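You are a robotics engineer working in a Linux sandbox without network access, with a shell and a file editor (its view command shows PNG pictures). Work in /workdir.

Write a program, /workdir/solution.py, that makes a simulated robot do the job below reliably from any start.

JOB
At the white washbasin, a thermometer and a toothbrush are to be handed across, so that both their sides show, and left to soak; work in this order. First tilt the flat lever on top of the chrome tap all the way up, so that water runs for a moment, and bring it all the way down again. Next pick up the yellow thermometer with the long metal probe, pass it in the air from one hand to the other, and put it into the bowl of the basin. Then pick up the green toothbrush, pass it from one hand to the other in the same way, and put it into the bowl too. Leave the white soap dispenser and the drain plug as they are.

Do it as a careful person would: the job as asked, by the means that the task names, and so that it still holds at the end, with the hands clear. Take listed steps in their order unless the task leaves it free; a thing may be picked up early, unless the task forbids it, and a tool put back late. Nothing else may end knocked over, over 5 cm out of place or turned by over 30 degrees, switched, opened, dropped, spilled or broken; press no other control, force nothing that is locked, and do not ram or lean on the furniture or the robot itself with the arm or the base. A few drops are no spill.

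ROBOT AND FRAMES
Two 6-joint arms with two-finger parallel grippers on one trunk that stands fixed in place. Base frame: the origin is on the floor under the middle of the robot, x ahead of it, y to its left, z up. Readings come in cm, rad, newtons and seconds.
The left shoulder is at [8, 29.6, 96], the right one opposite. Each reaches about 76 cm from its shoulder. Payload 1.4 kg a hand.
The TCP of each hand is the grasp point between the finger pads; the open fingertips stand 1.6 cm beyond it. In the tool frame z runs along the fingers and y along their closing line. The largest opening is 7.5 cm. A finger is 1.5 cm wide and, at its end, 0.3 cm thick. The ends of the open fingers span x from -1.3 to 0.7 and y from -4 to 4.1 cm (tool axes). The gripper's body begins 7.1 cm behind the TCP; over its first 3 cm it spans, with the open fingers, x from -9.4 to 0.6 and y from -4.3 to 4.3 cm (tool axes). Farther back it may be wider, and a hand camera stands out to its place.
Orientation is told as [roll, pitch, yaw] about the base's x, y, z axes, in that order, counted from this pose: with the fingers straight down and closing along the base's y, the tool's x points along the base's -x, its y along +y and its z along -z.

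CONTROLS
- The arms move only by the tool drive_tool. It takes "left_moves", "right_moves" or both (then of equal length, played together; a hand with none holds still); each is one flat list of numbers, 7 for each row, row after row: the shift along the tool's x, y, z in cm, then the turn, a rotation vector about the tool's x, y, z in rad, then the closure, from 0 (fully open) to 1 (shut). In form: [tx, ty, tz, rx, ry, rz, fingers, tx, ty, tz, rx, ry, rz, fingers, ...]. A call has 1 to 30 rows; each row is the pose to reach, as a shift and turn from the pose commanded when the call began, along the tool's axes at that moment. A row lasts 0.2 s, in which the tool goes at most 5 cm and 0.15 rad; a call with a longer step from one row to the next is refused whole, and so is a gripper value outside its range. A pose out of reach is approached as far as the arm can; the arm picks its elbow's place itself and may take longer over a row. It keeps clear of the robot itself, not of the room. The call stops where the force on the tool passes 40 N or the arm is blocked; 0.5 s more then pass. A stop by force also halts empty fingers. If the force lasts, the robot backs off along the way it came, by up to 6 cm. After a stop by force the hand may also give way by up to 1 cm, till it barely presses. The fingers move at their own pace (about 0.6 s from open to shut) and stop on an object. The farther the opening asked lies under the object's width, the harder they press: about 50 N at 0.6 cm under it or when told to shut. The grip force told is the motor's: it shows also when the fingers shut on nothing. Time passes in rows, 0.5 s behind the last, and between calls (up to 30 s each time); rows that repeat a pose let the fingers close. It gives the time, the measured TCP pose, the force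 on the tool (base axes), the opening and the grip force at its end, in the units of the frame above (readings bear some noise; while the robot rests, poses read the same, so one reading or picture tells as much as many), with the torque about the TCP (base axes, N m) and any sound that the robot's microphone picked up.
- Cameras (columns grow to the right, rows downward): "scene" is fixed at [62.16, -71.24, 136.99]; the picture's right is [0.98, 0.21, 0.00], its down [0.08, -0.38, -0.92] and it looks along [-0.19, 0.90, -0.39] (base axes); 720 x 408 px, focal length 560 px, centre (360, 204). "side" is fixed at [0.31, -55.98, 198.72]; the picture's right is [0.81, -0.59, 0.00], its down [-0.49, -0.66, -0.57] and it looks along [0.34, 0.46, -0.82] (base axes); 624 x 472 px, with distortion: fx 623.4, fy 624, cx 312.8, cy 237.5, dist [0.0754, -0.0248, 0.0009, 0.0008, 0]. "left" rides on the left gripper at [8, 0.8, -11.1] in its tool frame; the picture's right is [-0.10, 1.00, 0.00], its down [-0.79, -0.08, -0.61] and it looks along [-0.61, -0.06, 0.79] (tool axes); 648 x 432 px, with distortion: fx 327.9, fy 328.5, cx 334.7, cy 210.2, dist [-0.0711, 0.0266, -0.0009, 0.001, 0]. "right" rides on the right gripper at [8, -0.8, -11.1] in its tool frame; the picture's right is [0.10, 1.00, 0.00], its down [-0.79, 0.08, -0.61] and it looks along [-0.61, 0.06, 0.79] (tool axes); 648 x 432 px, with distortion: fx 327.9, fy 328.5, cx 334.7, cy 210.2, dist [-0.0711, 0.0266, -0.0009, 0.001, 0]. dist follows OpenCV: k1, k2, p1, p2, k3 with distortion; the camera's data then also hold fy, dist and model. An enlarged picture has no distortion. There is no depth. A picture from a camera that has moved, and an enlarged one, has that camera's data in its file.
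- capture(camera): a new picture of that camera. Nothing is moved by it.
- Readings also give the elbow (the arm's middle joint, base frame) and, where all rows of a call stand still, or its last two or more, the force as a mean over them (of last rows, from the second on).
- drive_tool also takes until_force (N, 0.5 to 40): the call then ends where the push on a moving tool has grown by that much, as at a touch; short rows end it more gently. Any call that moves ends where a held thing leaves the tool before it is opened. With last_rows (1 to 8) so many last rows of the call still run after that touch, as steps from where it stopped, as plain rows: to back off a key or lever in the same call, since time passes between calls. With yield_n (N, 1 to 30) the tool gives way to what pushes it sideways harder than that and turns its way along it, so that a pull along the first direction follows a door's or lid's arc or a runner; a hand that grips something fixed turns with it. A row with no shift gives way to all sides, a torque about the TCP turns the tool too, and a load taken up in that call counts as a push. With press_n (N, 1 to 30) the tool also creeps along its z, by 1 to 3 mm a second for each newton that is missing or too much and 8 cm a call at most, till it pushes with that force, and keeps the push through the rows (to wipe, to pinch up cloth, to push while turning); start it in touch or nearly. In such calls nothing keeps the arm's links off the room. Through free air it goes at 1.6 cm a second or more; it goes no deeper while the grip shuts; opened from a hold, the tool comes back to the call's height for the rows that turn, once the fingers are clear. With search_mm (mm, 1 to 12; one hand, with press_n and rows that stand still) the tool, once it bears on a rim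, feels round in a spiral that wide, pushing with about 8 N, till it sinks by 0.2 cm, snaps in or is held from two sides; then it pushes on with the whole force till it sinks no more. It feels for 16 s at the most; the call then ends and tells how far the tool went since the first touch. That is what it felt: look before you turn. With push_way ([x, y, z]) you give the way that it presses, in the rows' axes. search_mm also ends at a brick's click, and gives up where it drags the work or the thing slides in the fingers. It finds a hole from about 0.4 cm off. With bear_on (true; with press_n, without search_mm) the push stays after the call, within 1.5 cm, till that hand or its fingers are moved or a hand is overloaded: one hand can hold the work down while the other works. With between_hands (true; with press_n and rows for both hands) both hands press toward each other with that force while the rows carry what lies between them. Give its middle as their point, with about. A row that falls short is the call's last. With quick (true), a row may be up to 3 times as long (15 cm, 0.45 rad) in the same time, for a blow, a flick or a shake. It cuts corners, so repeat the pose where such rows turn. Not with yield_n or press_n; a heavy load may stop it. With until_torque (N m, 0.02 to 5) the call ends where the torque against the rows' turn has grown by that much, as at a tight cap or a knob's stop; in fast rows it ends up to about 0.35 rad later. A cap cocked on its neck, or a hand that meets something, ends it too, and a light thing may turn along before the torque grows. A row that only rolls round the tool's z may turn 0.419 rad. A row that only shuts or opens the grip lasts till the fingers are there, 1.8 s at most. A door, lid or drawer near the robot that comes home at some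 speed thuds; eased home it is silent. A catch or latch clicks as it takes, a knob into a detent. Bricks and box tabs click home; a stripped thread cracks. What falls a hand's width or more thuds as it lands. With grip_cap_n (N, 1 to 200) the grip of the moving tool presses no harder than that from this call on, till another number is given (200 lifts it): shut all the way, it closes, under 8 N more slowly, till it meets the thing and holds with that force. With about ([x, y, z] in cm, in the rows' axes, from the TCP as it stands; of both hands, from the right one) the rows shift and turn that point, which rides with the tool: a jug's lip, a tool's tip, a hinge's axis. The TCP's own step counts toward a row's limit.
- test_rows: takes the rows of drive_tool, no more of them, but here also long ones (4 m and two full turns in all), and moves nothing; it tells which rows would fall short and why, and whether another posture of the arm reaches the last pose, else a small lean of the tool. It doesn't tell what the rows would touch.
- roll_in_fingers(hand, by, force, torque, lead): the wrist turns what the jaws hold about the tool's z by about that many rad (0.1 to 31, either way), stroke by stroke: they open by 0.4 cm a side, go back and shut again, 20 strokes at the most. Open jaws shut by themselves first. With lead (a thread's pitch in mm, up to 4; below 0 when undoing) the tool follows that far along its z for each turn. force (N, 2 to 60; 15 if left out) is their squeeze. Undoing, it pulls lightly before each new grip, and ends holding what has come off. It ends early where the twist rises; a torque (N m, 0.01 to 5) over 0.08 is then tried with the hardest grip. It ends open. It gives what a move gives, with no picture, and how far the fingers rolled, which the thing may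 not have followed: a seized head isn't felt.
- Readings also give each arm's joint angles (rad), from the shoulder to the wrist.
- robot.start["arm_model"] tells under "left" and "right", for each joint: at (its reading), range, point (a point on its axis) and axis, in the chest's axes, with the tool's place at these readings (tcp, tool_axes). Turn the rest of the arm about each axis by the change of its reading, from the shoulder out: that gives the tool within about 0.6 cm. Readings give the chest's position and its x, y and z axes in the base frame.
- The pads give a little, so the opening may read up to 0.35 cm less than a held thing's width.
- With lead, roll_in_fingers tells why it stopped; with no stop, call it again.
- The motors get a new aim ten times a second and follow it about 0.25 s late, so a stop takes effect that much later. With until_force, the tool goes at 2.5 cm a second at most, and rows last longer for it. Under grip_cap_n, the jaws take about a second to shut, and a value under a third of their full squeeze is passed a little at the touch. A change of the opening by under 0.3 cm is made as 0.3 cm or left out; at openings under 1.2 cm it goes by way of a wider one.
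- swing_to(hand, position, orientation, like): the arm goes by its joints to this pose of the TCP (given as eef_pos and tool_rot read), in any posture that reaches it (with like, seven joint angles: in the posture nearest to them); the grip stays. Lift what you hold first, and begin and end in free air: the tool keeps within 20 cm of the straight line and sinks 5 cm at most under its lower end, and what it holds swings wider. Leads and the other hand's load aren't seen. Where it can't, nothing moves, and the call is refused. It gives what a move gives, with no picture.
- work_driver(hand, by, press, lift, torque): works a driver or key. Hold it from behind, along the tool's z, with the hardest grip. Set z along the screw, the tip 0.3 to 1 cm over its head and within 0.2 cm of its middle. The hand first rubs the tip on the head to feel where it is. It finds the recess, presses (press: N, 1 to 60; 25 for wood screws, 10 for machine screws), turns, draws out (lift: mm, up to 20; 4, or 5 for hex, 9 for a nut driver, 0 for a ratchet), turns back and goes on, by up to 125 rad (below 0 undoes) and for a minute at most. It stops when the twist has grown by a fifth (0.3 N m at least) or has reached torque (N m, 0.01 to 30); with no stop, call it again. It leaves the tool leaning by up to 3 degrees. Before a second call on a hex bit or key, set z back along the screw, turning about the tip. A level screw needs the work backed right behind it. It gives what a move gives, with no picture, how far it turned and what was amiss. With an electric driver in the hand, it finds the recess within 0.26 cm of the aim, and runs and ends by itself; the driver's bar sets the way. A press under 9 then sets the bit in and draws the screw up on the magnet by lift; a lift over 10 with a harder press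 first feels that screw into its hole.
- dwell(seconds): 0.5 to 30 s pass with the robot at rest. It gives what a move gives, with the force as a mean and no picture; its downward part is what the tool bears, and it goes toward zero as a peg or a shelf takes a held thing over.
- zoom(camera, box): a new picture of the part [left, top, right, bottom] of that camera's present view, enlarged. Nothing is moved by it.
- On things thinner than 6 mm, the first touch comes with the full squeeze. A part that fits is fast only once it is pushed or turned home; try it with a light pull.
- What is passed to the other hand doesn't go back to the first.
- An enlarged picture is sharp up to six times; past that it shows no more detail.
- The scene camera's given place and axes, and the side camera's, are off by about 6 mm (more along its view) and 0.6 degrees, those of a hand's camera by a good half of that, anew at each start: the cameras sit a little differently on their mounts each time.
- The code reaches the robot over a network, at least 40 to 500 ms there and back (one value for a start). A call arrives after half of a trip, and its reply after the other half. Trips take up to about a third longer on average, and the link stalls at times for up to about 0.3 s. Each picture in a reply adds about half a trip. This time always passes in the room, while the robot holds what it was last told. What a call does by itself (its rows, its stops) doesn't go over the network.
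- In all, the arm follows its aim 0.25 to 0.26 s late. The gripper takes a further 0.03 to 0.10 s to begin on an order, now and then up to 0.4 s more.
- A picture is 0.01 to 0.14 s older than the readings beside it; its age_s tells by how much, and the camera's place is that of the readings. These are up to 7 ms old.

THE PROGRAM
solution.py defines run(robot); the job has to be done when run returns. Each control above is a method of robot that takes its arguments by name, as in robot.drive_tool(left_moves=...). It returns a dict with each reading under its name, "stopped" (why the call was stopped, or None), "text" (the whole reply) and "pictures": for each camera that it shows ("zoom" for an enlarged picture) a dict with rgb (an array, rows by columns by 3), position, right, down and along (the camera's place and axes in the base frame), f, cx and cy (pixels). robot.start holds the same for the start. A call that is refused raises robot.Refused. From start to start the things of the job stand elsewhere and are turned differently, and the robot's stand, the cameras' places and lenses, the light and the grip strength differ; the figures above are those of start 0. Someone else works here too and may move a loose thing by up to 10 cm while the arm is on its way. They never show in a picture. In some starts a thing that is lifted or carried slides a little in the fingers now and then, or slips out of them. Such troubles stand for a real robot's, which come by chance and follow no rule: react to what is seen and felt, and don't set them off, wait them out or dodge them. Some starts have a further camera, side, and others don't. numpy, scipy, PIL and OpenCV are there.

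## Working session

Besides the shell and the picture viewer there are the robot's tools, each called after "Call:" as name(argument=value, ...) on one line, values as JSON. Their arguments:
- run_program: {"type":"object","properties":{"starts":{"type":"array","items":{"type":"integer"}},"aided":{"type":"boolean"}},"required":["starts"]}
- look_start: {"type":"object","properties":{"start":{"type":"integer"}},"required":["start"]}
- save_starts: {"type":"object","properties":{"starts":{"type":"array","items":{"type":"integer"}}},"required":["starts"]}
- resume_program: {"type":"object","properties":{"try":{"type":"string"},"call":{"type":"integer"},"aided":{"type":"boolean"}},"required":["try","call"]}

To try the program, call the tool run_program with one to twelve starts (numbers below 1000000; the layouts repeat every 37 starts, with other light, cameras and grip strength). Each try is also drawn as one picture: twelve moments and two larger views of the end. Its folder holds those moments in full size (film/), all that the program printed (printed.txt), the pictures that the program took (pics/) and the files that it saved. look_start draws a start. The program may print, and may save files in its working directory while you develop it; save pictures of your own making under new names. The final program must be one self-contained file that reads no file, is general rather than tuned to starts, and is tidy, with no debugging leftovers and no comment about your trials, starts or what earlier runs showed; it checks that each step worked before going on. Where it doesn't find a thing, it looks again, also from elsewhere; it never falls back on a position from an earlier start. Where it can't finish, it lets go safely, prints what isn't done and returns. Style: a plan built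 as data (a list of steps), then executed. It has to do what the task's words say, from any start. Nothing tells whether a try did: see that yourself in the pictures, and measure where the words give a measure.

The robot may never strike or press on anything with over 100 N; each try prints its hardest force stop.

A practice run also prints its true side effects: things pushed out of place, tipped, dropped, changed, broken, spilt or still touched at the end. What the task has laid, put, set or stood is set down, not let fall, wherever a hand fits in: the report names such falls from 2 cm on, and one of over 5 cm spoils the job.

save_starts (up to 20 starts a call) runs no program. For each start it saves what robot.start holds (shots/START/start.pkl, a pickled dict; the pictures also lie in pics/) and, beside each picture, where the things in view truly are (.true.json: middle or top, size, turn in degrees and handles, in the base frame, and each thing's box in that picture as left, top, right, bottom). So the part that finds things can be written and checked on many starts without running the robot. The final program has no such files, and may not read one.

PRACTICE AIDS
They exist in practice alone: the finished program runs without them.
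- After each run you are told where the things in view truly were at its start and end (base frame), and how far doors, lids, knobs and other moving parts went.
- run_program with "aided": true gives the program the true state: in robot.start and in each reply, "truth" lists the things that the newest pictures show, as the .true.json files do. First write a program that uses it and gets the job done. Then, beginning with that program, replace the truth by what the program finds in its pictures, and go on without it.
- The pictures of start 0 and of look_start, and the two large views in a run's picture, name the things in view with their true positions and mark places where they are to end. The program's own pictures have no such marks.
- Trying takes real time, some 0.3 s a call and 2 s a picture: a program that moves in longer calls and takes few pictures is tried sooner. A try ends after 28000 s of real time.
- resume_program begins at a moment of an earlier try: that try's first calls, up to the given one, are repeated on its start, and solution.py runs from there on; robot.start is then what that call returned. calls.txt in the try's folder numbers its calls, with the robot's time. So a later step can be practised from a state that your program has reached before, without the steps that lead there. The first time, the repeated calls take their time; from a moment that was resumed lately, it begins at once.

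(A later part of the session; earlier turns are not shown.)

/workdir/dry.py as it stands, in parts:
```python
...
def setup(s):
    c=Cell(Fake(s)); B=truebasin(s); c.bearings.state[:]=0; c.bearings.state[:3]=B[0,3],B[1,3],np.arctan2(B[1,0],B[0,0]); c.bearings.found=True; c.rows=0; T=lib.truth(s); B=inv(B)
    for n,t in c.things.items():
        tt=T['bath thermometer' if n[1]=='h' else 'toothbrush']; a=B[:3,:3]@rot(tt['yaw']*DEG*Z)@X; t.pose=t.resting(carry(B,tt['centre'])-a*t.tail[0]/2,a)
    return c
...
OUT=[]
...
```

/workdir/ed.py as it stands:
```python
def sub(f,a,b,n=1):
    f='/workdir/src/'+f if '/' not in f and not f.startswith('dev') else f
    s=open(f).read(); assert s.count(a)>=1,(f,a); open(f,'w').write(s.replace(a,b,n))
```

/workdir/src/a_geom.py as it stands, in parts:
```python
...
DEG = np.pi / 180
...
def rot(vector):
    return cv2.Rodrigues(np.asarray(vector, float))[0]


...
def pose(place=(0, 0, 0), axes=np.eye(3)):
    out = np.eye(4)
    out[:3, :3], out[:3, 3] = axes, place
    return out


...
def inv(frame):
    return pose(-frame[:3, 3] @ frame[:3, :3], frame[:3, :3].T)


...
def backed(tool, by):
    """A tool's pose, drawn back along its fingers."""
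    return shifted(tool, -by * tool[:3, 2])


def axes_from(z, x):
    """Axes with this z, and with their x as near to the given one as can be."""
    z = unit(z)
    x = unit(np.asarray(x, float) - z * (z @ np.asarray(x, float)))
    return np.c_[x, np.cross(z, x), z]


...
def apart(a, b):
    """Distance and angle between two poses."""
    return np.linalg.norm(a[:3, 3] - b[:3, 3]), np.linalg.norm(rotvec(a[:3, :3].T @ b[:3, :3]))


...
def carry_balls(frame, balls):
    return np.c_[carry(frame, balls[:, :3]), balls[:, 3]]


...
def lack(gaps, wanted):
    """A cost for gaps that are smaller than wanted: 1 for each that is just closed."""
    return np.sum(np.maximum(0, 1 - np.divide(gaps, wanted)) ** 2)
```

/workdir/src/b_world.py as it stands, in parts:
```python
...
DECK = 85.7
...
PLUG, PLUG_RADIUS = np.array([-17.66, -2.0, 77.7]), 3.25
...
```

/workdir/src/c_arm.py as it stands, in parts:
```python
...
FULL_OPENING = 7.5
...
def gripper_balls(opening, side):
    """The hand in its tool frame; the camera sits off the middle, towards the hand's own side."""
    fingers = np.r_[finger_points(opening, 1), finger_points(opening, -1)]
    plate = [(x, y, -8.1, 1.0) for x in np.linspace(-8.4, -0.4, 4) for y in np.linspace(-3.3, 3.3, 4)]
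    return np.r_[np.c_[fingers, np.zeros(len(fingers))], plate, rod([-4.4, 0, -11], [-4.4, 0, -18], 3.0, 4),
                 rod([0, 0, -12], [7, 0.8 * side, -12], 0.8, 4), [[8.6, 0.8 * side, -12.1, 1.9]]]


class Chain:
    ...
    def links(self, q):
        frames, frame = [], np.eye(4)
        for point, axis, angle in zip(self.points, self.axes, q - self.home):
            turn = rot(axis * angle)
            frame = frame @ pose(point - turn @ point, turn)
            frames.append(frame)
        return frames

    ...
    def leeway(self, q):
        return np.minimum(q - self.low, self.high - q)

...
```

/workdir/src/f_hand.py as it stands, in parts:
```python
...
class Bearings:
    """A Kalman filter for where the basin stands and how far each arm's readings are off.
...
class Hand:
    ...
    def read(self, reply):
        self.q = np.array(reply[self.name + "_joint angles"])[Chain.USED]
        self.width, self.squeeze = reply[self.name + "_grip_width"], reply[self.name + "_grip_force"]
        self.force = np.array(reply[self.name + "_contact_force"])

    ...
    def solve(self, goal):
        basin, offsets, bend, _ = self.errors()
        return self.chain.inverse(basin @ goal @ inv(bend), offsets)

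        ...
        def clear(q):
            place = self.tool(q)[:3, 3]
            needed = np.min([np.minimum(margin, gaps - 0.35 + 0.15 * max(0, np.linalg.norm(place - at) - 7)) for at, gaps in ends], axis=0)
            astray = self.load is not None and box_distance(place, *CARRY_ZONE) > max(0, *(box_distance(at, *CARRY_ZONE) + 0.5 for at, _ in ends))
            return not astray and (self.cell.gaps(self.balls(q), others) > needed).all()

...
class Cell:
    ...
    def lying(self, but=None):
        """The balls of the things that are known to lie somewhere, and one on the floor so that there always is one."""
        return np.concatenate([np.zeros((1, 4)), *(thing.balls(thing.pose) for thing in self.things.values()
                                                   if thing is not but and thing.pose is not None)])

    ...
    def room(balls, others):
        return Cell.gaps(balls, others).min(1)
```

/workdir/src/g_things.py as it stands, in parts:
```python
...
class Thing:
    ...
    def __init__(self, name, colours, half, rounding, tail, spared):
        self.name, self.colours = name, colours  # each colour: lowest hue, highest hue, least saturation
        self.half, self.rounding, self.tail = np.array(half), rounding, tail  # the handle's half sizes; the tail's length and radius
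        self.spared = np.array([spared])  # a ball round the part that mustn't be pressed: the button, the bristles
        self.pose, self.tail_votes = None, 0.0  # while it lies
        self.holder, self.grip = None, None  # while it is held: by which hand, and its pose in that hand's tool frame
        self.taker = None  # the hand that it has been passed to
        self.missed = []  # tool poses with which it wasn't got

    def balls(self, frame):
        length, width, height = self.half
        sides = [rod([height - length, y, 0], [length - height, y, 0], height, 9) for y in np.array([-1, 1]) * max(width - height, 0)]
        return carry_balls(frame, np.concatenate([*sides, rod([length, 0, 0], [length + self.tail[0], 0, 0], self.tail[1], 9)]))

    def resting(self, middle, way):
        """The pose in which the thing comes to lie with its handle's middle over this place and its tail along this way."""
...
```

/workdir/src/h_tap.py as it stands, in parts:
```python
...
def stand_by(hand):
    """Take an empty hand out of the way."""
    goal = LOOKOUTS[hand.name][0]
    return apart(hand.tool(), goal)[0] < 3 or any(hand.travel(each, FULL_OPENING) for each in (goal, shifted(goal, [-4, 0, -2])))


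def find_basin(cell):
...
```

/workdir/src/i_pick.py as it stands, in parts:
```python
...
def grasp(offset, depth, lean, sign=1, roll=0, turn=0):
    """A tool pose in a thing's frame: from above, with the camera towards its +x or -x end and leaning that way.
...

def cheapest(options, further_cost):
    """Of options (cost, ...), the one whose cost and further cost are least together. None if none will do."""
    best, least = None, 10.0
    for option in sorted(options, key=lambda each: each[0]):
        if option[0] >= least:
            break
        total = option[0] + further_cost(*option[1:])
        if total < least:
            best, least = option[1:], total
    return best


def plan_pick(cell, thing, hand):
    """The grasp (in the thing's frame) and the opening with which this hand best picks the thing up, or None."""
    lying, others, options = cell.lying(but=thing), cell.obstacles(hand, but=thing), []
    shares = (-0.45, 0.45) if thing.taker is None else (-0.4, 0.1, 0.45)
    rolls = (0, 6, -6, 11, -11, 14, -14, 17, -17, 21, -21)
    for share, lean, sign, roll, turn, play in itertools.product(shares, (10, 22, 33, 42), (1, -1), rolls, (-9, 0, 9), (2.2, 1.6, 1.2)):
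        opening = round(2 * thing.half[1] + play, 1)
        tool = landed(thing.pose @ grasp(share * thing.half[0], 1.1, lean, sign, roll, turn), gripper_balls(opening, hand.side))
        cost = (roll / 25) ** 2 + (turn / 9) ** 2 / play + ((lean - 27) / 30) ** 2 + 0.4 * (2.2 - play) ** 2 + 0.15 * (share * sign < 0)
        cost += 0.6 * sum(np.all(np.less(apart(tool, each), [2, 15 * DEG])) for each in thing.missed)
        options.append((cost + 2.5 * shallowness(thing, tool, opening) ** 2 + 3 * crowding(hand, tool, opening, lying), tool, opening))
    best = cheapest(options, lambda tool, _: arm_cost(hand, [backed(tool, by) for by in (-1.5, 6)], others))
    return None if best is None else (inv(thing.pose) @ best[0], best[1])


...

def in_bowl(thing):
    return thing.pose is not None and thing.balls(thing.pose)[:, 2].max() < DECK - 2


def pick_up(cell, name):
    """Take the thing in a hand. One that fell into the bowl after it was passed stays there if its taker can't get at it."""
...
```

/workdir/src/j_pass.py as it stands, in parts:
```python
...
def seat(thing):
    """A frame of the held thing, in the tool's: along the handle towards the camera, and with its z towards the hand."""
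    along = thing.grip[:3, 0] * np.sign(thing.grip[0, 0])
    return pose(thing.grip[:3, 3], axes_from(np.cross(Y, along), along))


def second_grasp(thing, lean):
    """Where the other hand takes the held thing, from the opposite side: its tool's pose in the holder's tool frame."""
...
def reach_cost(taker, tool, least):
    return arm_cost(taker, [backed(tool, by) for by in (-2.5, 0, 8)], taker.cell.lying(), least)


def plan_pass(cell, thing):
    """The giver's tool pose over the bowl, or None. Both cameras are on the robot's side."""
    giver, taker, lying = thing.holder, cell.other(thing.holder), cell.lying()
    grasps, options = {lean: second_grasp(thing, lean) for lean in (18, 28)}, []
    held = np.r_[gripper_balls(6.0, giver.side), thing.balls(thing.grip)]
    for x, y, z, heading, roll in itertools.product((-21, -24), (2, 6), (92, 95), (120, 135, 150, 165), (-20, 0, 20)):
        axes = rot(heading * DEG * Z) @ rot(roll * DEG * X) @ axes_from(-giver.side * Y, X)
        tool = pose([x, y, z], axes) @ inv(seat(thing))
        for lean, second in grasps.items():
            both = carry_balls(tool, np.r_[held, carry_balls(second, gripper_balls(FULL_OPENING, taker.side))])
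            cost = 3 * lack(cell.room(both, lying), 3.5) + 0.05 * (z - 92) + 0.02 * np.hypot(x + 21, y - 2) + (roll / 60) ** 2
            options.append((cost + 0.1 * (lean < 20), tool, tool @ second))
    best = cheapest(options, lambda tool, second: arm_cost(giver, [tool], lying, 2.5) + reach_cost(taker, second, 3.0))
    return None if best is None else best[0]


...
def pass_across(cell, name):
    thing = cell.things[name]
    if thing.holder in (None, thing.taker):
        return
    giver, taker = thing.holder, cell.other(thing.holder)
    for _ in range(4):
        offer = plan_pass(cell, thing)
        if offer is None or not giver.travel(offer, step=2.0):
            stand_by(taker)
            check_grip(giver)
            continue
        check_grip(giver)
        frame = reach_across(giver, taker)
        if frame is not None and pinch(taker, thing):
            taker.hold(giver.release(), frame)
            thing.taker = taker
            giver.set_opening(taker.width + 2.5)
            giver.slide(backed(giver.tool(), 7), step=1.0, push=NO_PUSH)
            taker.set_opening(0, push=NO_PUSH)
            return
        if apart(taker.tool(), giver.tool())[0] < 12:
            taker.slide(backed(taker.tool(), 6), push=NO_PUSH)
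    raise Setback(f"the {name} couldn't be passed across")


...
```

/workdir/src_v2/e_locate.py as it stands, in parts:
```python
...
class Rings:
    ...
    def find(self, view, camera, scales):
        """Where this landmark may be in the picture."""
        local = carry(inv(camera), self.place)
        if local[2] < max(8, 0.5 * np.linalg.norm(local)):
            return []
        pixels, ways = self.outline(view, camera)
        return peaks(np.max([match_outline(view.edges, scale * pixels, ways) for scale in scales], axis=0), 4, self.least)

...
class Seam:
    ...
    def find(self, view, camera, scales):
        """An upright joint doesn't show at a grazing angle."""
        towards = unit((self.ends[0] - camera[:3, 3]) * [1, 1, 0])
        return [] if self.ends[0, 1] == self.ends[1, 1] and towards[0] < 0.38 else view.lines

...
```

```bash
cd /workdir && cp -r src src_v3 && python3 - <<'E'
from ed import sub
sub('j_pass.py','''    for x, y, z, heading, roll in itertools.product((-21, -24), (2, 6), (92, 95), (120, 135, 150, 165), (-20, 0, 20)):
        axes = rot(heading * DEG * Z) @ rot(roll * DEG * X) @ axes_from(-giver.side * Y, X)
        tool = pose([x, y, z], axes) @ inv(seat(thing))
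        for lean, second in grasps.items():
            both = carry_balls(tool, np.r_[held, carry_balls(second, gripper_balls(FULL_OPENING, taker.side))])
            cost = 3 * lack(cell.room(both, lying), 3.5) + 0.05 * (z - 92) + 0.02 * np.hypot(x + 21, y - 2) + (roll / 60) ** 2
            options.append((cost + 0.1 * (lean < 20), tool, tool @ second))
''','''    for x, y, z, heading, pitch in itertools.product((-20, -23), (3, 7, 11), (92.5, 95), (115, 126, 137, 150), (0, 12, 24)):
        frame = pose([x, y, z], rot(heading * DEG * Z) @ rot(-pitch * DEG * Y) @ axes_from(-giver.side * Y, X))
        tool = frame @ inv(seat(thing))
        over_plug = lack(np.hypot(*(carry_balls(tool, thing.balls(thing.grip))[:, :2] - PLUG[:2]).T).min(), PLUG_RADIUS + 3)
        cost = 0.05 * (z - 92.5) + (pitch / 60) ** 2 + 0.4 * over_plug + 0.02 * abs(y - 5) + missed_before(thing, tool)
        for lean, second in grasps.items():
            both = carry_balls(tool, np.r_[held, carry_balls(second, gripper_balls(FULL_OPENING, taker.side))])
            options.append((cost + 3 * lack(cell.room(both, lying), 3.5) + 0.1 * (lean < 20), tool, tool @ second))
''')
sub('i_pick.py','''        cost += 0.6 * sum(np.all(np.less(apart(tool, each), [2, 15 * DEG])) for each in thing.missed)
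''','''        cost += missed_before(thing, tool)
''')
sub('i_pick.py','''def cheapest(''','''def missed_before(thing, tool):
    """A cost for a tool pose like one that didn't work."""
    return 0.6 * sum(np.all(np.less(apart(tool, each), [2.5, 14 * DEG])) for each in thing.missed)


def cheapest(''')
sub('j_pass.py','''        if apart(taker.tool(), giver.tool())[0] < 12:''','''        thing.missed.append(offer)
        if apart(taker.tool(), giver.tool())[0] < 12:''')
sub('g_things.py',"# tool poses with which it wasn't got","# tool poses at which it wasn't picked up or handed over")
E
cat > t45.py <<'E'
"""hand-over plans over many grips, basins and joint offsets"""
exec(open('/workdir/dry.py').read().split("if __name__")[0])
rng=np.random.default_rng(int(os.environ.get('SEED',0)))
who=sys.argv[1]
for s in map(int,sys.argv[2:]):
    c=setup(s); c.bearings.state[3:]=rng.normal(0,1,30)*np.r_[Bearings.HAND_SPREAD,Bearings.HAND_SPREAD]
    g,k=(c.left,c.right) if who=='l' else (c.right,c.left)
    for n in c.things:
        t=c.things[n]; keep=t.pose
        off=rng.choice([-.45,.45])*t.half[0]+rng.normal(0,.6); sign=rng.choice([-1,1]); lean=rng.uniform(5,48)
        t.grip=inv(grasp(off,1.1,lean,sign)); t.pose=None; t.holder=g; g.load=t; g.width=2*t.half[1]
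        t0=time.time(); offer=plan_pass(c,t); OUT.clear(); dt=time.time()-t0
        line=f'{s:3d} {n[:4]} off{off:5.1f} sg{sign:+d} lean{lean:3.0f} {dt:.1f}s '
        if offer is None: print(line,'None')
        else:
            f=offer@seat(t); q=g.solve(offer)
            options=[(((l-26)/25)**2,second_grasp(t,l),l) for l in (12,18,23,28,33)]
            best=cheapest(options,lambda second,l:reach_cost(k,offer@second,1.8)); qs=[k.solve(backed(offer@best[0],b)) for b in (-2.5,0,8)]
            both=carry_balls(offer,np.r_[gripper_balls(6.0,g.side),t.balls(t.grip),carry_balls(best[0],gripper_balls(7.5,k.side))])
            print(line,f[:3,3].round(1),f'hd{np.arctan2(f[1,0],f[0,0])/DEG:4.0f} p{np.arcsin(f[2,0])/DEG:3.0f} tl{best[1]} gm{g.chain.leeway(q).min():.2f} km{min(k.chain.leeway(x).min() for x in qs):.2f} glink{c.room(g.links(q),c.lying()).min():.1f} klink{min(c.room(k.links(x),c.lying()).min() for x in qs):.1f} room{c.room(both,c.lying()).min():.1f} plug{np.hypot(*(t.balls(offer@t.grip)[:,:2]-PLUG[:2]).T).min():.1f}')
        g.load=None; t.holder=None; t.pose=keep
E
python3 t45.py l $(seq 0 19) & python3 t45.py r $(seq 20 29) > o1.txt; wait; cat o1.txt
```

```text
  0 ther off  1.8 sg+1 lean 11 0.5s  [-20.   7.  95.] hd 137 p  0 tl28 gm0.47 km0.24 glink3.7 klink4.5 room3.4 plug6.6
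  0 toot off  2.9 sg+1 lean 18 0.4s  [-20.    7.   92.5] hd 137 p 12 tl28 gm0.33 km0.29 glink3.5 klink3.6 room3.3 plug5.5
  1 ther off  2.7 sg-1 lean 21 0.4s  [-23.    7.   92.5] hd 137 p 12 tl28 gm0.37 km0.31 glink3.0 klink5.9 room2.9 plug3.0
  1 toot off  2.8 sg-1 lean 45 0.4s  [-20.    7.   92.5] hd 137 p 12 tl28 gm0.38 km0.37 glink4.9 klink5.6 room3.2 plug5.0
  2 ther off  1.3 sg-1 lean 24 0.4s  [-20.    7.   92.5] hd 137 p 12 tl28 gm0.41 km0.35 glink3.9 klink4.7 room2.9 plug5.0
  2 toot off -3.2 sg+1 lean 36 0.5s  [-23.   7.  95.] hd 137 p 12 tl28 gm0.42 km0.28 glink7.0 klink7.9 room4.2 plug5.4
  3 ther off -1.2 sg+1 lean 11 0.4s  [-23.   7.  95.] hd 137 p 12 tl28 gm0.34 km0.36 glink5.3 klink8.5 room4.1 plug7.0
  3 toot off  3.0 sg-1 lean  7 0.4s  [-23.  11.  95.] hd 150 p 12 tl28 gm0.31 km0.19 glink4.6 klink7.8 room3.1 plug8.6
  4 ther off  1.8 sg+1 lean 37 0.4s  [-23.    7.   92.5] hd 137 p 12 tl28 gm0.36 km0.32 glink5.7 klink3.0 room3.8 plug7.0
  4 toot off  1.6 sg+1 lean 11 0.4s  [-23.   7.  95.] hd 137 p 12 tl28 gm0.39 km0.38 glink5.5 klink5.3 room4.5 plug5.4
  5 ther off -0.5 sg-1 lean 25 0.3s  [-20.   11.   92.5] hd 137 p 12 tl28 gm0.32 km0.33 glink5.2 klink3.6 room3.6 plug7.9
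  5 toot off  2.7 sg+1 lean 44 0.4s  [-23.    7.   92.5] hd 137 p 12 tl28 gm0.37 km0.32 glink7.0 klink4.2 room4.0 plug5.4
  6 ther off  3.5 sg-1 lean 39 0.4s  [-20.    7.   92.5] hd 150 p 12 tl28 gm0.27 km0.18 glink5.3 klink5.2 room2.9 plug6.6
  6 toot off -2.7 sg-1 lean 43 0.3s  [-20.    7.   92.5] hd 137 p 12 tl28 gm0.30 km0.35 glink7.6 klink4.0 room3.2 plug5.0
  7 ther off -2.2 sg+1 lean  9 0.4s  [-23.   7.  95.] hd 137 p 12 tl28 gm0.32 km0.30 glink4.9 klink8.2 room2.9 plug7.0
  7 toot off -3.5 sg-1 lean 25 0.3s  [-20.    7.   92.5] hd 137 p 12 tl28 gm0.34 km0.34 glink5.3 klink4.2 room3.2 plug5.0
  8 ther off -1.5 sg-1 lean 34 0.3s  [-20.   11.   92.5] hd 137 p 12 tl28 gm0.38 km0.38 glink7.0 klink3.1 room3.7 plug7.9
  8 toot off -3.5 sg-1 lean 46 0.4s  [-20.    7.   92.5] hd 137 p 12 tl28 gm0.36 km0.31 glink7.4 klink3.6 room3.2 plug5.0
  9 ther off  1.9 sg-1 lean  8 0.5s  [-23.  11.  95.] hd 150 p 12 tl28 gm0.29 km0.17 glink4.5 klink7.1 room2.9 plug8.6
  9 toot off  3.3 sg-1 lean 13 0.5s  [-23.  11.  95.] hd 150 p 12 tl28 gm0.31 km0.18 glink4.7 klink6.6 room3.1 plug8.6
 10 ther off  1.6 sg-1 lean 14 0.6s  [-20.  11.  95.] hd 150 p 12 tl28 gm0.31 km0.19 glink6.0 klink8.3 room2.9 plug10.1
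 10 toot off -2.5 sg+1 lean  5 0.5s  [-23.  11.  95.] hd 137 p 12 tl28 gm0.32 km0.37 glink4.6 klink8.6 room4.2 plug9.3
 11 ther off  1.8 sg-1 lean 15 0.5s  [-23.    7.   92.5] hd 137 p 12 tl28 gm0.35 km0.27 glink3.6 klink6.7 room2.5 plug3.0
 11 toot off  4.0 sg+1 lean 13 0.4s  [-23.    7.   92.5] hd 137 p  0 tl28 gm0.42 km0.28 glink3.4 klink3.6 room3.8 plug5.3
 12 ther off  2.6 sg+1 lean  8 0.4s  [-20.    7.   92.5] hd 137 p  0 tl28 gm0.48 km0.28 glink2.8 klink3.1 room3.3 plug6.6
 12 toot off  2.3 sg+1 lean 22 0.4s  [-20.    7.   92.5] hd 137 p 12 tl28 gm0.38 km0.34 glink4.7 klink4.8 room3.3 plug5.5
 13 ther off -1.7 sg+1 lean 41 0.4s  [-20.    7.   92.5] hd 137 p 12 tl28 gm0.41 km0.39 glink4.7 klink5.0 room3.9 plug6.5
 13 toot off -3.8 sg+1 lean 45 0.4s  [-23.   7.  95.] hd 137 p 12 tl28 gm0.41 km0.32 glink7.1 klink8.1 room4.2 plug5.4
 14 ther off  1.8 sg+1 lean 24 0.4s  [-23.    7.   92.5] hd 137 p 12 tl28 gm0.35 km0.39 glink4.6 klink3.8 room3.8 plug7.0
 14 toot off  2.1 sg-1 lean 15 0.5s  [-20.    7.   92.5] hd 150 p 12 tl28 gm0.32 km0.19 glink2.8 klink5.1 room2.6 plug6.6
 15 ther off  1.9 sg+1 lean  9 0.4s  [-23.    7.   92.5] hd 137 p 12 tl28 gm0.30 km0.36 glink3.2 klink4.2 room3.8 plug7.0
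 15 toot off  2.3 sg-1 lean 25 0.4s  [-20.    7.   92.5] hd 150 p 12 tl28 gm0.30 km0.17 glink3.8 klink5.6 room3.3 plug6.6
 16 ther off -1.5 sg-1 lean 37 0.4s  [-20.   11.   92.5] hd 126 p 12 tl28 gm0.34 km0.35 glink6.3 klink4.5 room3.8 plug5.8
 16 toot off  2.0 sg-1 lean 20 0.5s  [-20.    7.   92.5] hd 150 p 12 tl33 gm0.27 km0.15 glink2.7 klink7.2 room3.2 plug6.6
 17 ther off -1.7 sg-1 lean 47 0.2s  [-20.    7.   92.5] hd 137 p 12 tl28 gm0.33 km0.40 glink7.4 klink3.4 room3.2 plug5.0
 17 toot off  2.4 sg-1 lean 25 0.3s  [-20.    7.   92.5] hd 150 p 12 tl33 gm0.32 km0.24 glink4.3 klink5.1 room3.3 plug6.6
 18 ther off  2.0 sg+1 lean 38 0.3s  [-20.    7.   92.5] hd 126 p 12 tl28 gm0.40 km0.30 glink5.8 klink3.9 room3.5 plug6.1
 18 toot off -3.5 sg-1 lean 23 0.2s  [-20.    7.   92.5] hd 137 p 12 tl28 gm0.30 km0.38 glink5.0 klink4.4 room3.2 plug5.0
 19 ther off -2.5 sg-1 lean 29 0.3s  [-20.    7.   92.5] hd 137 p 12 tl28 gm0.32 km0.29 glink4.1 klink3.9 room3.5 plug5.0
 19 toot off -2.5 sg+1 lean 47 0.2s  [-20.    7.   92.5] hd 137 p 12 tl28 gm0.34 km0.27 glink4.2 klink5.2 room3.3 plug5.5
 20 ther off  1.8 sg+1 lean 11 0.8s  [-20.  11.  95.] hd 137 p 12 tl28 gm0.31 km0.31 glink5.3 klink5.4 room3.1 plug10.5
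 20 toot off  2.9 sg+1 lean 18 0.4s  [-20.    7.   92.5] hd 137 p 12 tl28 gm0.32 km0.28 glink4.5 klink3.1 room3.3 plug5.5
 21 ther off  2.7 sg-1 lean 21 0.4s  [-20.    7.   92.5] hd 137 p 12 tl28 gm0.30 km0.32 glink4.6 klink4.2 room3.4 plug5.0
 21 toot off  2.8 sg-1 lean 45 0.4s  [-20.    7.   92.5] hd 137 p 12 tl28 gm0.53 km0.30 glink6.1 klink4.5 room3.2 plug5.0
 22 ther off  1.3 sg-1 lean 24 0.4s  [-20.    7.   92.5] hd 137 p 12 tl28 gm0.35 km0.40 glink4.2 klink4.7 room3.5 plug5.0
 22 toot off -3.2 sg+1 lean 36 0.4s  [-23.    7.   92.5] hd 137 p 12 tl28 gm0.44 km0.39 glink5.5 klink4.6 room3.9 plug5.4
 23 ther off -1.2 sg+1 lean 11 0.4s  [-20.    7.   92.5] hd 126 p 12 tl28 gm0.33 km0.39 glink3.1 klink3.8 room3.3 plug6.1
 23 toot off  3.0 sg-1 lean  7 0.7s  [-23.   11.   92.5] hd 126 p 12 tl28 gm0.27 km0.33 glink2.6 klink4.6 room2.6 plug3.9
 24 ther off  1.8 sg+1 lean 37 0.4s  [-20.    7.   92.5] hd 150 p 12 tl28 gm0.44 km0.20 glink5.8 klink3.3 room3.3 plug7.2
 24 toot off  1.6 sg+1 lean 11 0.5s  [-23.    7.   92.5] hd 137 p 12 tl28 gm0.25 km0.31 glink3.2 klink3.1 room3.4 plug5.4
 25 ther off -0.5 sg-1 lean 25 0.4s  [-23.   11.   92.5] hd 137 p 12 tl28 gm0.37 km0.34 glink6.1 klink3.5 room3.4 plug5.9
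 25 toot off  2.7 sg+1 lean 44 0.4s  [-20.    7.   92.5] hd 150 p 12 tl28 gm0.51 km0.32 glink7.9 klink3.6 room3.4 plug6.7
 26 ther off  3.5 sg-1 lean 39 0.4s  [-20.    7.   92.5] hd 126 p 12 tl28 gm0.34 km0.35 glink5.2 klink5.5 room3.2 plug3.4
 26 toot off -2.7 sg-1 lean 43 0.4s  [-20.    7.   92.5] hd 137 p 12 tl28 gm0.33 km0.29 glink8.2 klink4.7 room3.2 plug5.0
 27 ther off -2.2 sg+1 lean  9 0.6s  [-20.   7.  95.] hd 126 p  0 tl28 gm0.28 km0.30 glink5.1 klink5.4 room3.6 plug6.1
 27 toot off -3.5 sg-1 lean 25 0.3s  [-20.    7.   92.5] hd 137 p 12 tl28 gm0.38 km0.37 glink6.4 klink4.0 room3.2 plug5.0
 28 ther off -1.5 sg-1 lean 34 0.3s  [-20.    7.   92.5] hd 150 p 12 tl28 gm0.43 km0.27 glink5.5 klink3.4 room3.0 plug6.6
 28 toot off -3.5 sg-1 lean 46 0.3s  [-20.    7.   92.5] hd 150 p 12 tl28 gm0.40 km0.25 glink7.8 klink3.9 room3.3 plug6.6
 29 ther off  1.9 sg-1 lean  8 0.9s  [-23.   3.  95.] hd 126 p 12 tl28 gm0.23 km0.37 glink4.1 klink6.6 room3.3 plug1.5
 29 toot off  3.3 sg-1 lean 13 0.9s  [-23.  11.  95.] hd 137 p 24 tl28 gm0.21 km0.22 glink4.6 klink8.2 room4.2 plug6.2
```

```bash
cd /workdir && ls runs | tail -22 && grep -B3 -A1 "plan_pick.*None" runs/013_start0/dbg.txt runs/013_start4/dbg.txt runs/013_start12/dbg.txt | cut -c1-200 | head -70; cat t30.py t31.py
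```

```text
011_start64
011_start72
012_start101
012_start16
012_start50
012_start51
012_start52
012_start56
012_start61
012_start64
012_start93
012_start98
013_start0
013_start1
013_start12
013_start4
013_start5
013_start56
013_start6
013_start64
013_start7
013_start8
runs/013_start0/dbg.txt-  look 100 right 0124 47 at [-30.08   6.92 101.95] step [ 0.01 -0.12  0.01] [-0.   0.   0.2]
runs/013_start0/dbg.txt-    spot thermometer [-24.6  -5.8  76.9] 88 v7.6 err [ 0.23 -0.13 -0.12] yaw 0 tilt 174
runs/013_start0/dbg.txt-    spot toothbrush [-21.5  -2.   76.3] 87 v1.4 err [-0.21 -0.42  0.13] yaw 4 tilt 91
runs/013_start0/dbg.txt:  plan_pick 1.6s None
runs/013_start0/dbg.txt-STEP pass_across toothbrush call 100 t 254.8
--
runs/013_start4/dbg.txt-  look 58 right 123456 57 at [-33.13  -0.31 106.37] step [-0.   -0.42 -0.25] [-0.4 -0.3 -0.1]
runs/013_start4/dbg.txt-    spot thermometer [-13.5  -3.5  77.3] 84 v0.3 err [-0.49 -0.11  0.79] yaw 9 tilt 97
runs/013_start4/dbg.txt-    spot toothbrush [-4.2 12.5 86.3] 89 v8.5 err [ 0.63  0.06 -0.34] yaw -1 tilt 0
runs/013_start4/dbg.txt:  plan_pick 2.2s None
runs/013_start4/dbg.txt-STEP pass_across thermometer call 58 t 138.0
--
runs/013_start12/dbg.txt-  look 97 right 01234 58 at [-30.14   7.05 101.87] step [ 0.07 -0.06  0.02] [ 0.1  0.1 -0. ]
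runs/013_start12/dbg.txt-    spot thermometer [-24.6   2.9  76.8] -90 v3.4 err [ 0.22  0.01 -0.19] yaw 0 tilt 175
runs/013_start12/dbg.txt-    spot toothbrush [-15.2  -3.4  76.2] 88 v1.3 err [ 0.14 -0.34 -0.35] yaw 3 tilt 3
runs/013_start12/dbg.txt:  plan_pick 2.3s None
runs/013_start12/dbg.txt-STEP pass_across toothbrush call 97 t 257.1
exec(open("/workdir/dry.py").read().split("if __name__")[0])
for s in map(int,sys.argv[1:]):
    c=setup(s); find_basin(c); look_over(c); t=c.things['thermometer']; OUT.clear()
    r=plan_pick(c,t,c.left)
    if r is None: print(s,None); continue
    T=t.pose@r[0]; b=carry_balls(T,gripper_balls(r[1],1)); g=room_distance(b[:,:3])-b[:,3]
    print(s,OUT[-1],'room',g.min().round(2),gripper_balls(r[1],1)[g.argmin()],'high tip',round(shallowness(t,T,r[1]),2))
exec(open("/workdir/dry.py").read().split("if __name__")[0])
rng=np.random.default_rng(int(sys.argv[1])); bad=0;n=0
for s in rng.choice(37,int(sys.argv[2]),replace=False):
    c=setup(s); find_basin(c); stand_by(c.left)
    for name,t in c.things.items():
        home=t.pose; other=[o for o in c.things.values() if o is not t and o.pose is not None]
        for k in range(2):
            for _ in range(1000):
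                d=rng.uniform(2,10)*rot(rng.uniform(0,6.3)*Z)@X; way=rot(rng.uniform(-.35,.35)*Z)@home[:3,0]; mid=home[:3,3]+d
                f=pose([*mid[:2],DECK+t.half[2]],axes_from(Z,way)); b=t.balls(f); com=carry(f,t.tail[0]/3*X)
                g=min((room_distance(b[:,:3])-b[:,3]).min(),*[ball_gap(b,o.balls(o.pose)) for o in other],9)
                if g>0.3 and bowl_radius(com)>1.05 and bowl_radius(f[:3,3])>1.05 and (com[:2]<RIM_HIGH-1.5).all(): break
            t.pose=f; OUT.clear(); r=plan_pick(c,t,c.left); n+=1
            if r is None: r=plan_pick(c,t,c.right)
            if r is None or shallowness(t,t.pose@r[0],r[1])>.9: bad+=r is None; print(s,name[:5],f[:2,3].round(1),round(np.arctan2(way[1],way[0])/DEG),'gap',round(g,1),'wall',round((WALL-b[:,0]-b[:,3]).min(),1),OUT[-1],flush=True)
        t.pose=None
print(bad,n)
```

```bash
cd /workdir && python3 - <<'E'
from ed import sub
sub('i_pick.py','''    shares = (-0.45, 0.45) if thing.taker is None else (-0.4, 0.1, 0.45)
''','''    shares = [-0.45, 0.45] + [0.1] * (thing.taker is not None) + [-0.78, 0.78] * (thing.pose[2, 3] < DECK)
''')
sub('i_pick.py','''        cost += missed_before(thing, tool)
''','''        cost += missed_before(thing, tool) + 0.5 * (abs(share) > 0.5)
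''')
E
cat > t46.py <<'E'
"""picks from the bowl"""
exec(open("/workdir/dry.py").read().split("if __name__")[0])
rng=np.random.default_rng(int(sys.argv[1]))
cases=[('toothbrush',(-21.5,-2),87),('thermometer',(-13.5,-3.5),84),('toothbrush',(-15.2,-3.4),88),('toothbrush',(-15.2,-3.4),-88),('toothbrush',(-14.2,1),88),('thermometer',(-13.3,2),-95),('thermometer',(-22,-2),-90)]
for k in range(int(sys.argv[2])):
    s=int(rng.integers(37)); c=setup(s); find_basin(c); stand_by(c.left)
    if k<len(cases) and sys.argv[1]=='0': name,mid,hd=cases[k]; t=c.things[name]; t.pose=t.resting(np.r_[mid,0],rot(hd*DEG*Z)@X)
    else:
        name=rng.choice(list(c.things)); t=c.things[name]
        for _ in range(10000):
            hd=rng.choice([90,-90])+rng.normal(0,30); way=rot(hd*DEG*Z)@X
            f=t.resting(np.r_[rng.uniform(-28,-11),rng.normal(0,6),0]-t.tail[0]/3*way,way); b=t.balls(f)
            if (np.hypot(*(b[:,:2]-PLUG[:2]).T)-b[:,3]).min()>2.2 and b[:,2].max()<79: break
        t.pose=f
    t.taker=None; OUT.clear(); plan_pick(c,t,c.left); plan_pick(c,t,c.right); t.taker=c.right; plan_pick(c,t,c.right)
    print(s,name[:5],t.pose[:3,3].round(1),round(np.arctan2(t.pose[1,0],t.pose[0,0])/DEG),' | '.join(o[5:9]+o[o.find(']')+1:] if 'None' not in o else 'NONE' for o in OUT),flush=True)
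E
python3 t46.py 0 16 & python3 t46.py 1 16 > o1.txt; wait; cat o1.txt
```

```text
Traceback (most recent call last):
  File "/workdir/t46.py", line 15, in <module>
    t.taker=None; OUT.clear(); plan_pick(c,t,c.left); plan_pick(c,t,c.right); t.taker=c.right; plan_pick(c,t,c.right)
                               ~~~~~~~~~^^^^^^^^^^^^
  File "<string>", line 26, in g
  File "/workdir/src/i_pick.py", line 65, in plan_pick
    shares = [-0.45, 0.45] + [0.1] * (thing.taker is not None) + [-0.78, 0.78] * (thing.pose[2, 3] < DECK)
                                                                 ~~~~~~~~~~~~~~^~~~~~~~~~~~~~~~~~~~~~~~~~~
TypeError: can't multiply sequence by non-int of type 'numpy.bool'
Traceback (most recent call last):
  File "/workdir/t46.py", line 15, in <module>
    t.taker=None; OUT.clear(); plan_pick(c,t,c.left); plan_pick(c,t,c.right); t.taker=c.right; plan_pick(c,t,c.right)
                               ~~~~~~~~~^^^^^^^^^^^^
  File "<string>", line 26, in g
  File "/workdir/src/i_pick.py", line 65, in plan_pick
    shares = [-0.45, 0.45] + [0.1] * (thing.taker is not None) + [-0.78, 0.78] * (thing.pose[2, 3] < DECK)
                                                                 ~~~~~~~~~~~~~~^~~~~~~~~~~~~~~~~~~~~~~~~~~
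TypeError: can't multiply sequence by non-int of type 'numpy.bool'
```

```bash
cd /workdir && python3 - <<'E'
from ed import sub
sub('i_pick.py','''    shares = [-0.45, 0.45] + [0.1] * (thing.taker is not None) + [-0.78, 0.78] * (thing.pose[2, 3] < DECK)
''','''    shares = [-0.45, 0.45] + ([] if thing.taker is None else [0.1]) + ([-0.78, 0.78] if in_bowl(thing) else [])
''')
sub('i_pick.py','''def in_bowl(thing):
    return thing.pose is not None and thing.balls(thing.pose)[:, 2].max() < DECK - 2


''','')
sub('i_pick.py','''def plan_pick(''','''def in_bowl(thing):
    return thing.pose is not None and thing.balls(thing.pose)[:, 2].max() < DECK - 2


def plan_pick(''')
E
python3 t46.py 0 16 & python3 t46.py 1 16 > o1.txt; wait; cat o1.txt
```

```text
31 tooth [-21.5  -2.   76.4] 87 2.8s off  5.5 sg +1 lean 33 roll   0 turn 0 w2.6 | 1.9s off -4.5 sg +1 lean 22 roll   6 turn -0 w3.2 | 2.9s off -4.5 sg +1 lean 22 roll   6 turn -0 w3.2
23 therm [-13.5  -3.5  76.7] 84 NONE | 3.1s off -3.2 sg +1 lean 7 roll  17 turn 9 w4.2 | 3.9s off -3.2 sg +1 lean 7 roll  17 turn 9 w4.2
18 tooth [-15.2  -3.4  76.4] 88 NONE | 3.1s off -4.5 sg +1 lean 21 roll   6 turn 9 w3.2 | 3.9s off -4.5 sg +1 lean 21 roll   6 turn 9 w3.2
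9 tooth [-15.2  -3.4  76.6] -88 NONE | 2.3s off  4.7 sg -1 lean 10 roll  14 turn -0 w3.2 | 2.8s off  4.7 sg -1 lean 10 roll  14 turn -0 w3.2
11 tooth [-14.2   1.   76.6] 88 2.2s off  5.4 sg +1 lean 30 roll  17 turn 9 w3.2 | 2.0s off  5.5 sg +1 lean 33 roll   0 turn 9 w3.2 | 2.5s off  5.5 sg +1 lean 33 roll   0 turn 9 w3.2
1 therm [-13.3   2.   76.7] -95 2.2s off -3.9 sg -1 lean 29 roll  21 turn -8 w4.2 | 1.9s off -2.5 sg -1 lean 33 roll   6 turn 0 w4.2 | 2.4s off -2.5 sg -1 lean 33 roll   6 turn 0 w4.2
2 therm [-22.   -2.   76.5] -90 1.9s off -3.9 sg -1 lean 32 roll   6 turn -9 w4.2 | 1.9s off  3.1 sg -1 lean 11 roll   6 turn 9 w4.2 | 3.1s off  3.1 sg -1 lean 11 roll   6 turn 9 w4.2
0 therm [-17.8   5.7  76.4] -106 3.6s off  1.3 sg -1 lean 33 roll  14 turn 0 w4.2 | 3.3s off -2.3 sg -1 lean 22 roll  -0 turn -0 w4.8 | 4.0s off -2.3 sg -1 lean 22 roll  -0 turn -0 w4.8
6 therm [-26.1  -7.4  76.8] 86 3.5s off  4.1 sg +1 lean 42 roll   0 turn -0 w4.2 | 3.2s off  2.3 sg +1 lean 22 roll   0 turn -0 w4.2 | 3.9s off  2.3 sg +1 lean 22 roll   0 turn -0 w4.2
19 tooth [-11.   -7.4  77.5] 93 NONE | NONE | NONE
22 therm [-20.4  10.8  77.2] -128 1.9s off  1.5 sg -1 lean 22 roll   6 turn 0 w4.8 | 2.3s off  2.5 sg +1 lean 33 roll  -6 turn -0 w4.8 | 3.4s off  2.5 sg +1 lean 33 roll  -6 turn -0 w4.8
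13 tooth [-12.6   6.9  77.5] 98 3.9s off  5.2 sg +1 lean 22 roll  21 turn 0 w3.2 | 2.6s off  3.2 sg +1 lean 22 roll   6 turn -0 w3.2 | 3.3s off  3.2 sg +1 lean 22 roll   6 turn -0 w3.2
26 tooth [-27.   -9.6  77.4] 90 2.9s off  5.6 sg +1 lean 42 roll  -6 turn 0 w3.2 | 2.7s off  3.2 sg +1 lean 22 roll   0 turn -0 w3.2 | 2.6s off  1.0 sg +1 lean 22 roll   0 turn -0 w3.2
21 therm [-25.3  -0.8  76.8] -69 1.9s off -2.6 sg -1 lean 40 roll  -6 turn 9 w4.8 | 1.8s off -2.3 sg -1 lean 22 roll   0 turn -0 w4.2 | 2.2s off  0.0 sg -1 lean 22 roll   0 turn -0 w4.8
16 tooth [-27.5  -4.5  77.7] 55 2.0s off  3.6 sg +1 lean 42 roll  17 turn 0 w2.6 | 2.2s off  2.5 sg -1 lean 22 roll  -0 turn -0 w3.2 | 3.8s off  2.5 sg -1 lean 22 roll  -0 turn -0 w3.2
33 therm [-14.2   5.5  77.2] -156 2.1s off  1.8 sg -1 lean 10 roll  14 turn -0 w4.2 | 2.1s off -1.5 sg +1 lean 22 roll -14 turn 0 w4.2 | 2.4s off  1.2 sg +1 lean 42 roll -14 turn 0 w4.2
17 tooth [-12.2   7.3  77.3] -80 NONE | 1.9s off  2.2 sg -1 lean 33 roll   0 turn -0 w2.6 | 2.5s off  2.2 sg -1 lean 33 roll   0 turn -0 w2.6
35 tooth [-21.6   0.4  76.3] 74 1.8s off  3.5 sg +1 lean 42 roll   6 turn 0 w3.2 | 1.8s off  3.5 sg +1 lean 42 roll   6 turn 0 w3.2 | 2.5s off  3.5 sg +1 lean 42 roll   6 turn 0 w3.2
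3 therm [-23.4   2.3  76.5] -74 1.9s off -2.5 sg -1 lean 33 roll   0 turn 0 w4.8 | 1.9s off -2.5 sg -1 lean 33 roll  -6 turn 0 w4.8 | 2.3s off -2.5 sg -1 lean 33 roll  -6 turn 0 w4.8
27 therm [-24.7  -5.   76.6] 108 NONE | 1.9s off  2.3 sg +1 lean 22 roll  -0 turn -0 w4.8 | 2.3s off  0.8 sg +1 lean 22 roll  -0 turn -0 w4.8
33 therm [-23.2  11.2  77.2] -90 2.2s off  1.5 sg -1 lean 22 roll  -0 turn -0 w4.8 | 2.0s off  1.5 sg -1 lean 22 roll  -0 turn -0 w4.8 | 2.3s off  1.5 sg -1 lean 22 roll  -0 turn -0 w4.8
9 therm [-11.9   2.6  77.1] -84 3.4s off -3.9 sg -1 lean 29 roll  21 turn -8 w4.2 | 3.0s off -2.5 sg -1 lean 33 roll   6 turn 0 w4.2 | 3.9s off -2.5 sg -1 lean 33 roll   6 turn 0 w4.2
10 therm [-13.9  -4.   76.6] 88 NONE | 2.1s off -3.0 sg +1 lean 20 roll  14 turn 9 w4.8 | 2.6s off -3.0 sg +1 lean 20 roll  14 turn 9 w4.8
21 tooth [-25.5   5.4  76.6] -89 2.0s off  2.1 sg -1 lean 42 roll   0 turn 0 w3.2 | 1.9s off -3.2 sg -1 lean 22 roll   0 turn 0 w3.2 | 2.7s off -3.2 sg -1 lean 22 roll   0 turn 0 w3.2
2 tooth [-13.6  -1.3  76.9] -115 NONE | 3.6s off -5.4 sg -1 lean 30 roll  17 turn -9 w2.6 | 4.4s off -5.4 sg -1 lean 30 roll  17 turn -9 w2.6
29 therm [-28.4  -1.7  77.6] 81 2.8s off  2.5 sg +1 lean 33 roll  -6 turn -0 w4.2 | 2.8s off  2.3 sg +1 lean 22 roll  -0 turn -0 w4.2 | 2.7s off  2.3 sg +1 lean 22 roll  -0 turn -0 w4.2
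17 therm [-21.3   0.   76.5] -123 1.9s off  2.7 sg -1 lean 34 roll  11 turn 9 w4.2 | 2.0s off  3.7 sg +1 lean 20 roll -11 turn -9 w4.8 | 2.4s off  3.7 sg +1 lean 20 roll -11 turn -9 w4.8
25 tooth [-20.5   6.4  76.6] -99 1.9s off  2.1 sg -1 lean 42 roll   6 turn 0 w3.2 | 2.0s off -3.2 sg -1 lean 22 roll  -6 turn -0 w3.2 | 2.5s off -3.2 sg -1 lean 22 roll  -6 turn -0 w3.2
32 therm [-23.    4.5  76.4] -103 2.0s off -2.3 sg -1 lean 22 roll   0 turn -0 w4.8 | 2.3s off  1.2 sg -1 lean 42 roll   0 turn -0 w4.8 | 3.6s off -0.2 sg -1 lean 33 roll   0 turn -0 w4.8
32 therm [-22.6   6.2  76.5] -90 3.4s off -2.3 sg -1 lean 22 roll  -0 turn -0 w4.8 | 2.8s off -2.3 sg -1 lean 22 roll  -0 turn -0 w4.8 | 2.4s off -2.3 sg -1 lean 22 roll  -0 turn -0 w4.8
27 therm [-23.4   9.7  76.8] -93 2.2s off  2.7 sg -1 lean 33 roll   0 turn 9 w4.8 | 1.9s off  1.5 sg -1 lean 22 roll  -0 turn -0 w4.8 | 2.6s off  1.5 sg -1 lean 22 roll  -0 turn -0 w4.8
14 tooth [-21.7 -10.4  77.1] 86 4.3s off  5.6 sg +1 lean 45 roll  21 turn -8 w3.2 | 3.0s off -2.4 sg +1 lean 22 roll  -0 turn -0 w3.2 | 3.7s off  1.1 sg +1 lean 22 roll   6 turn -0 w3.2
```

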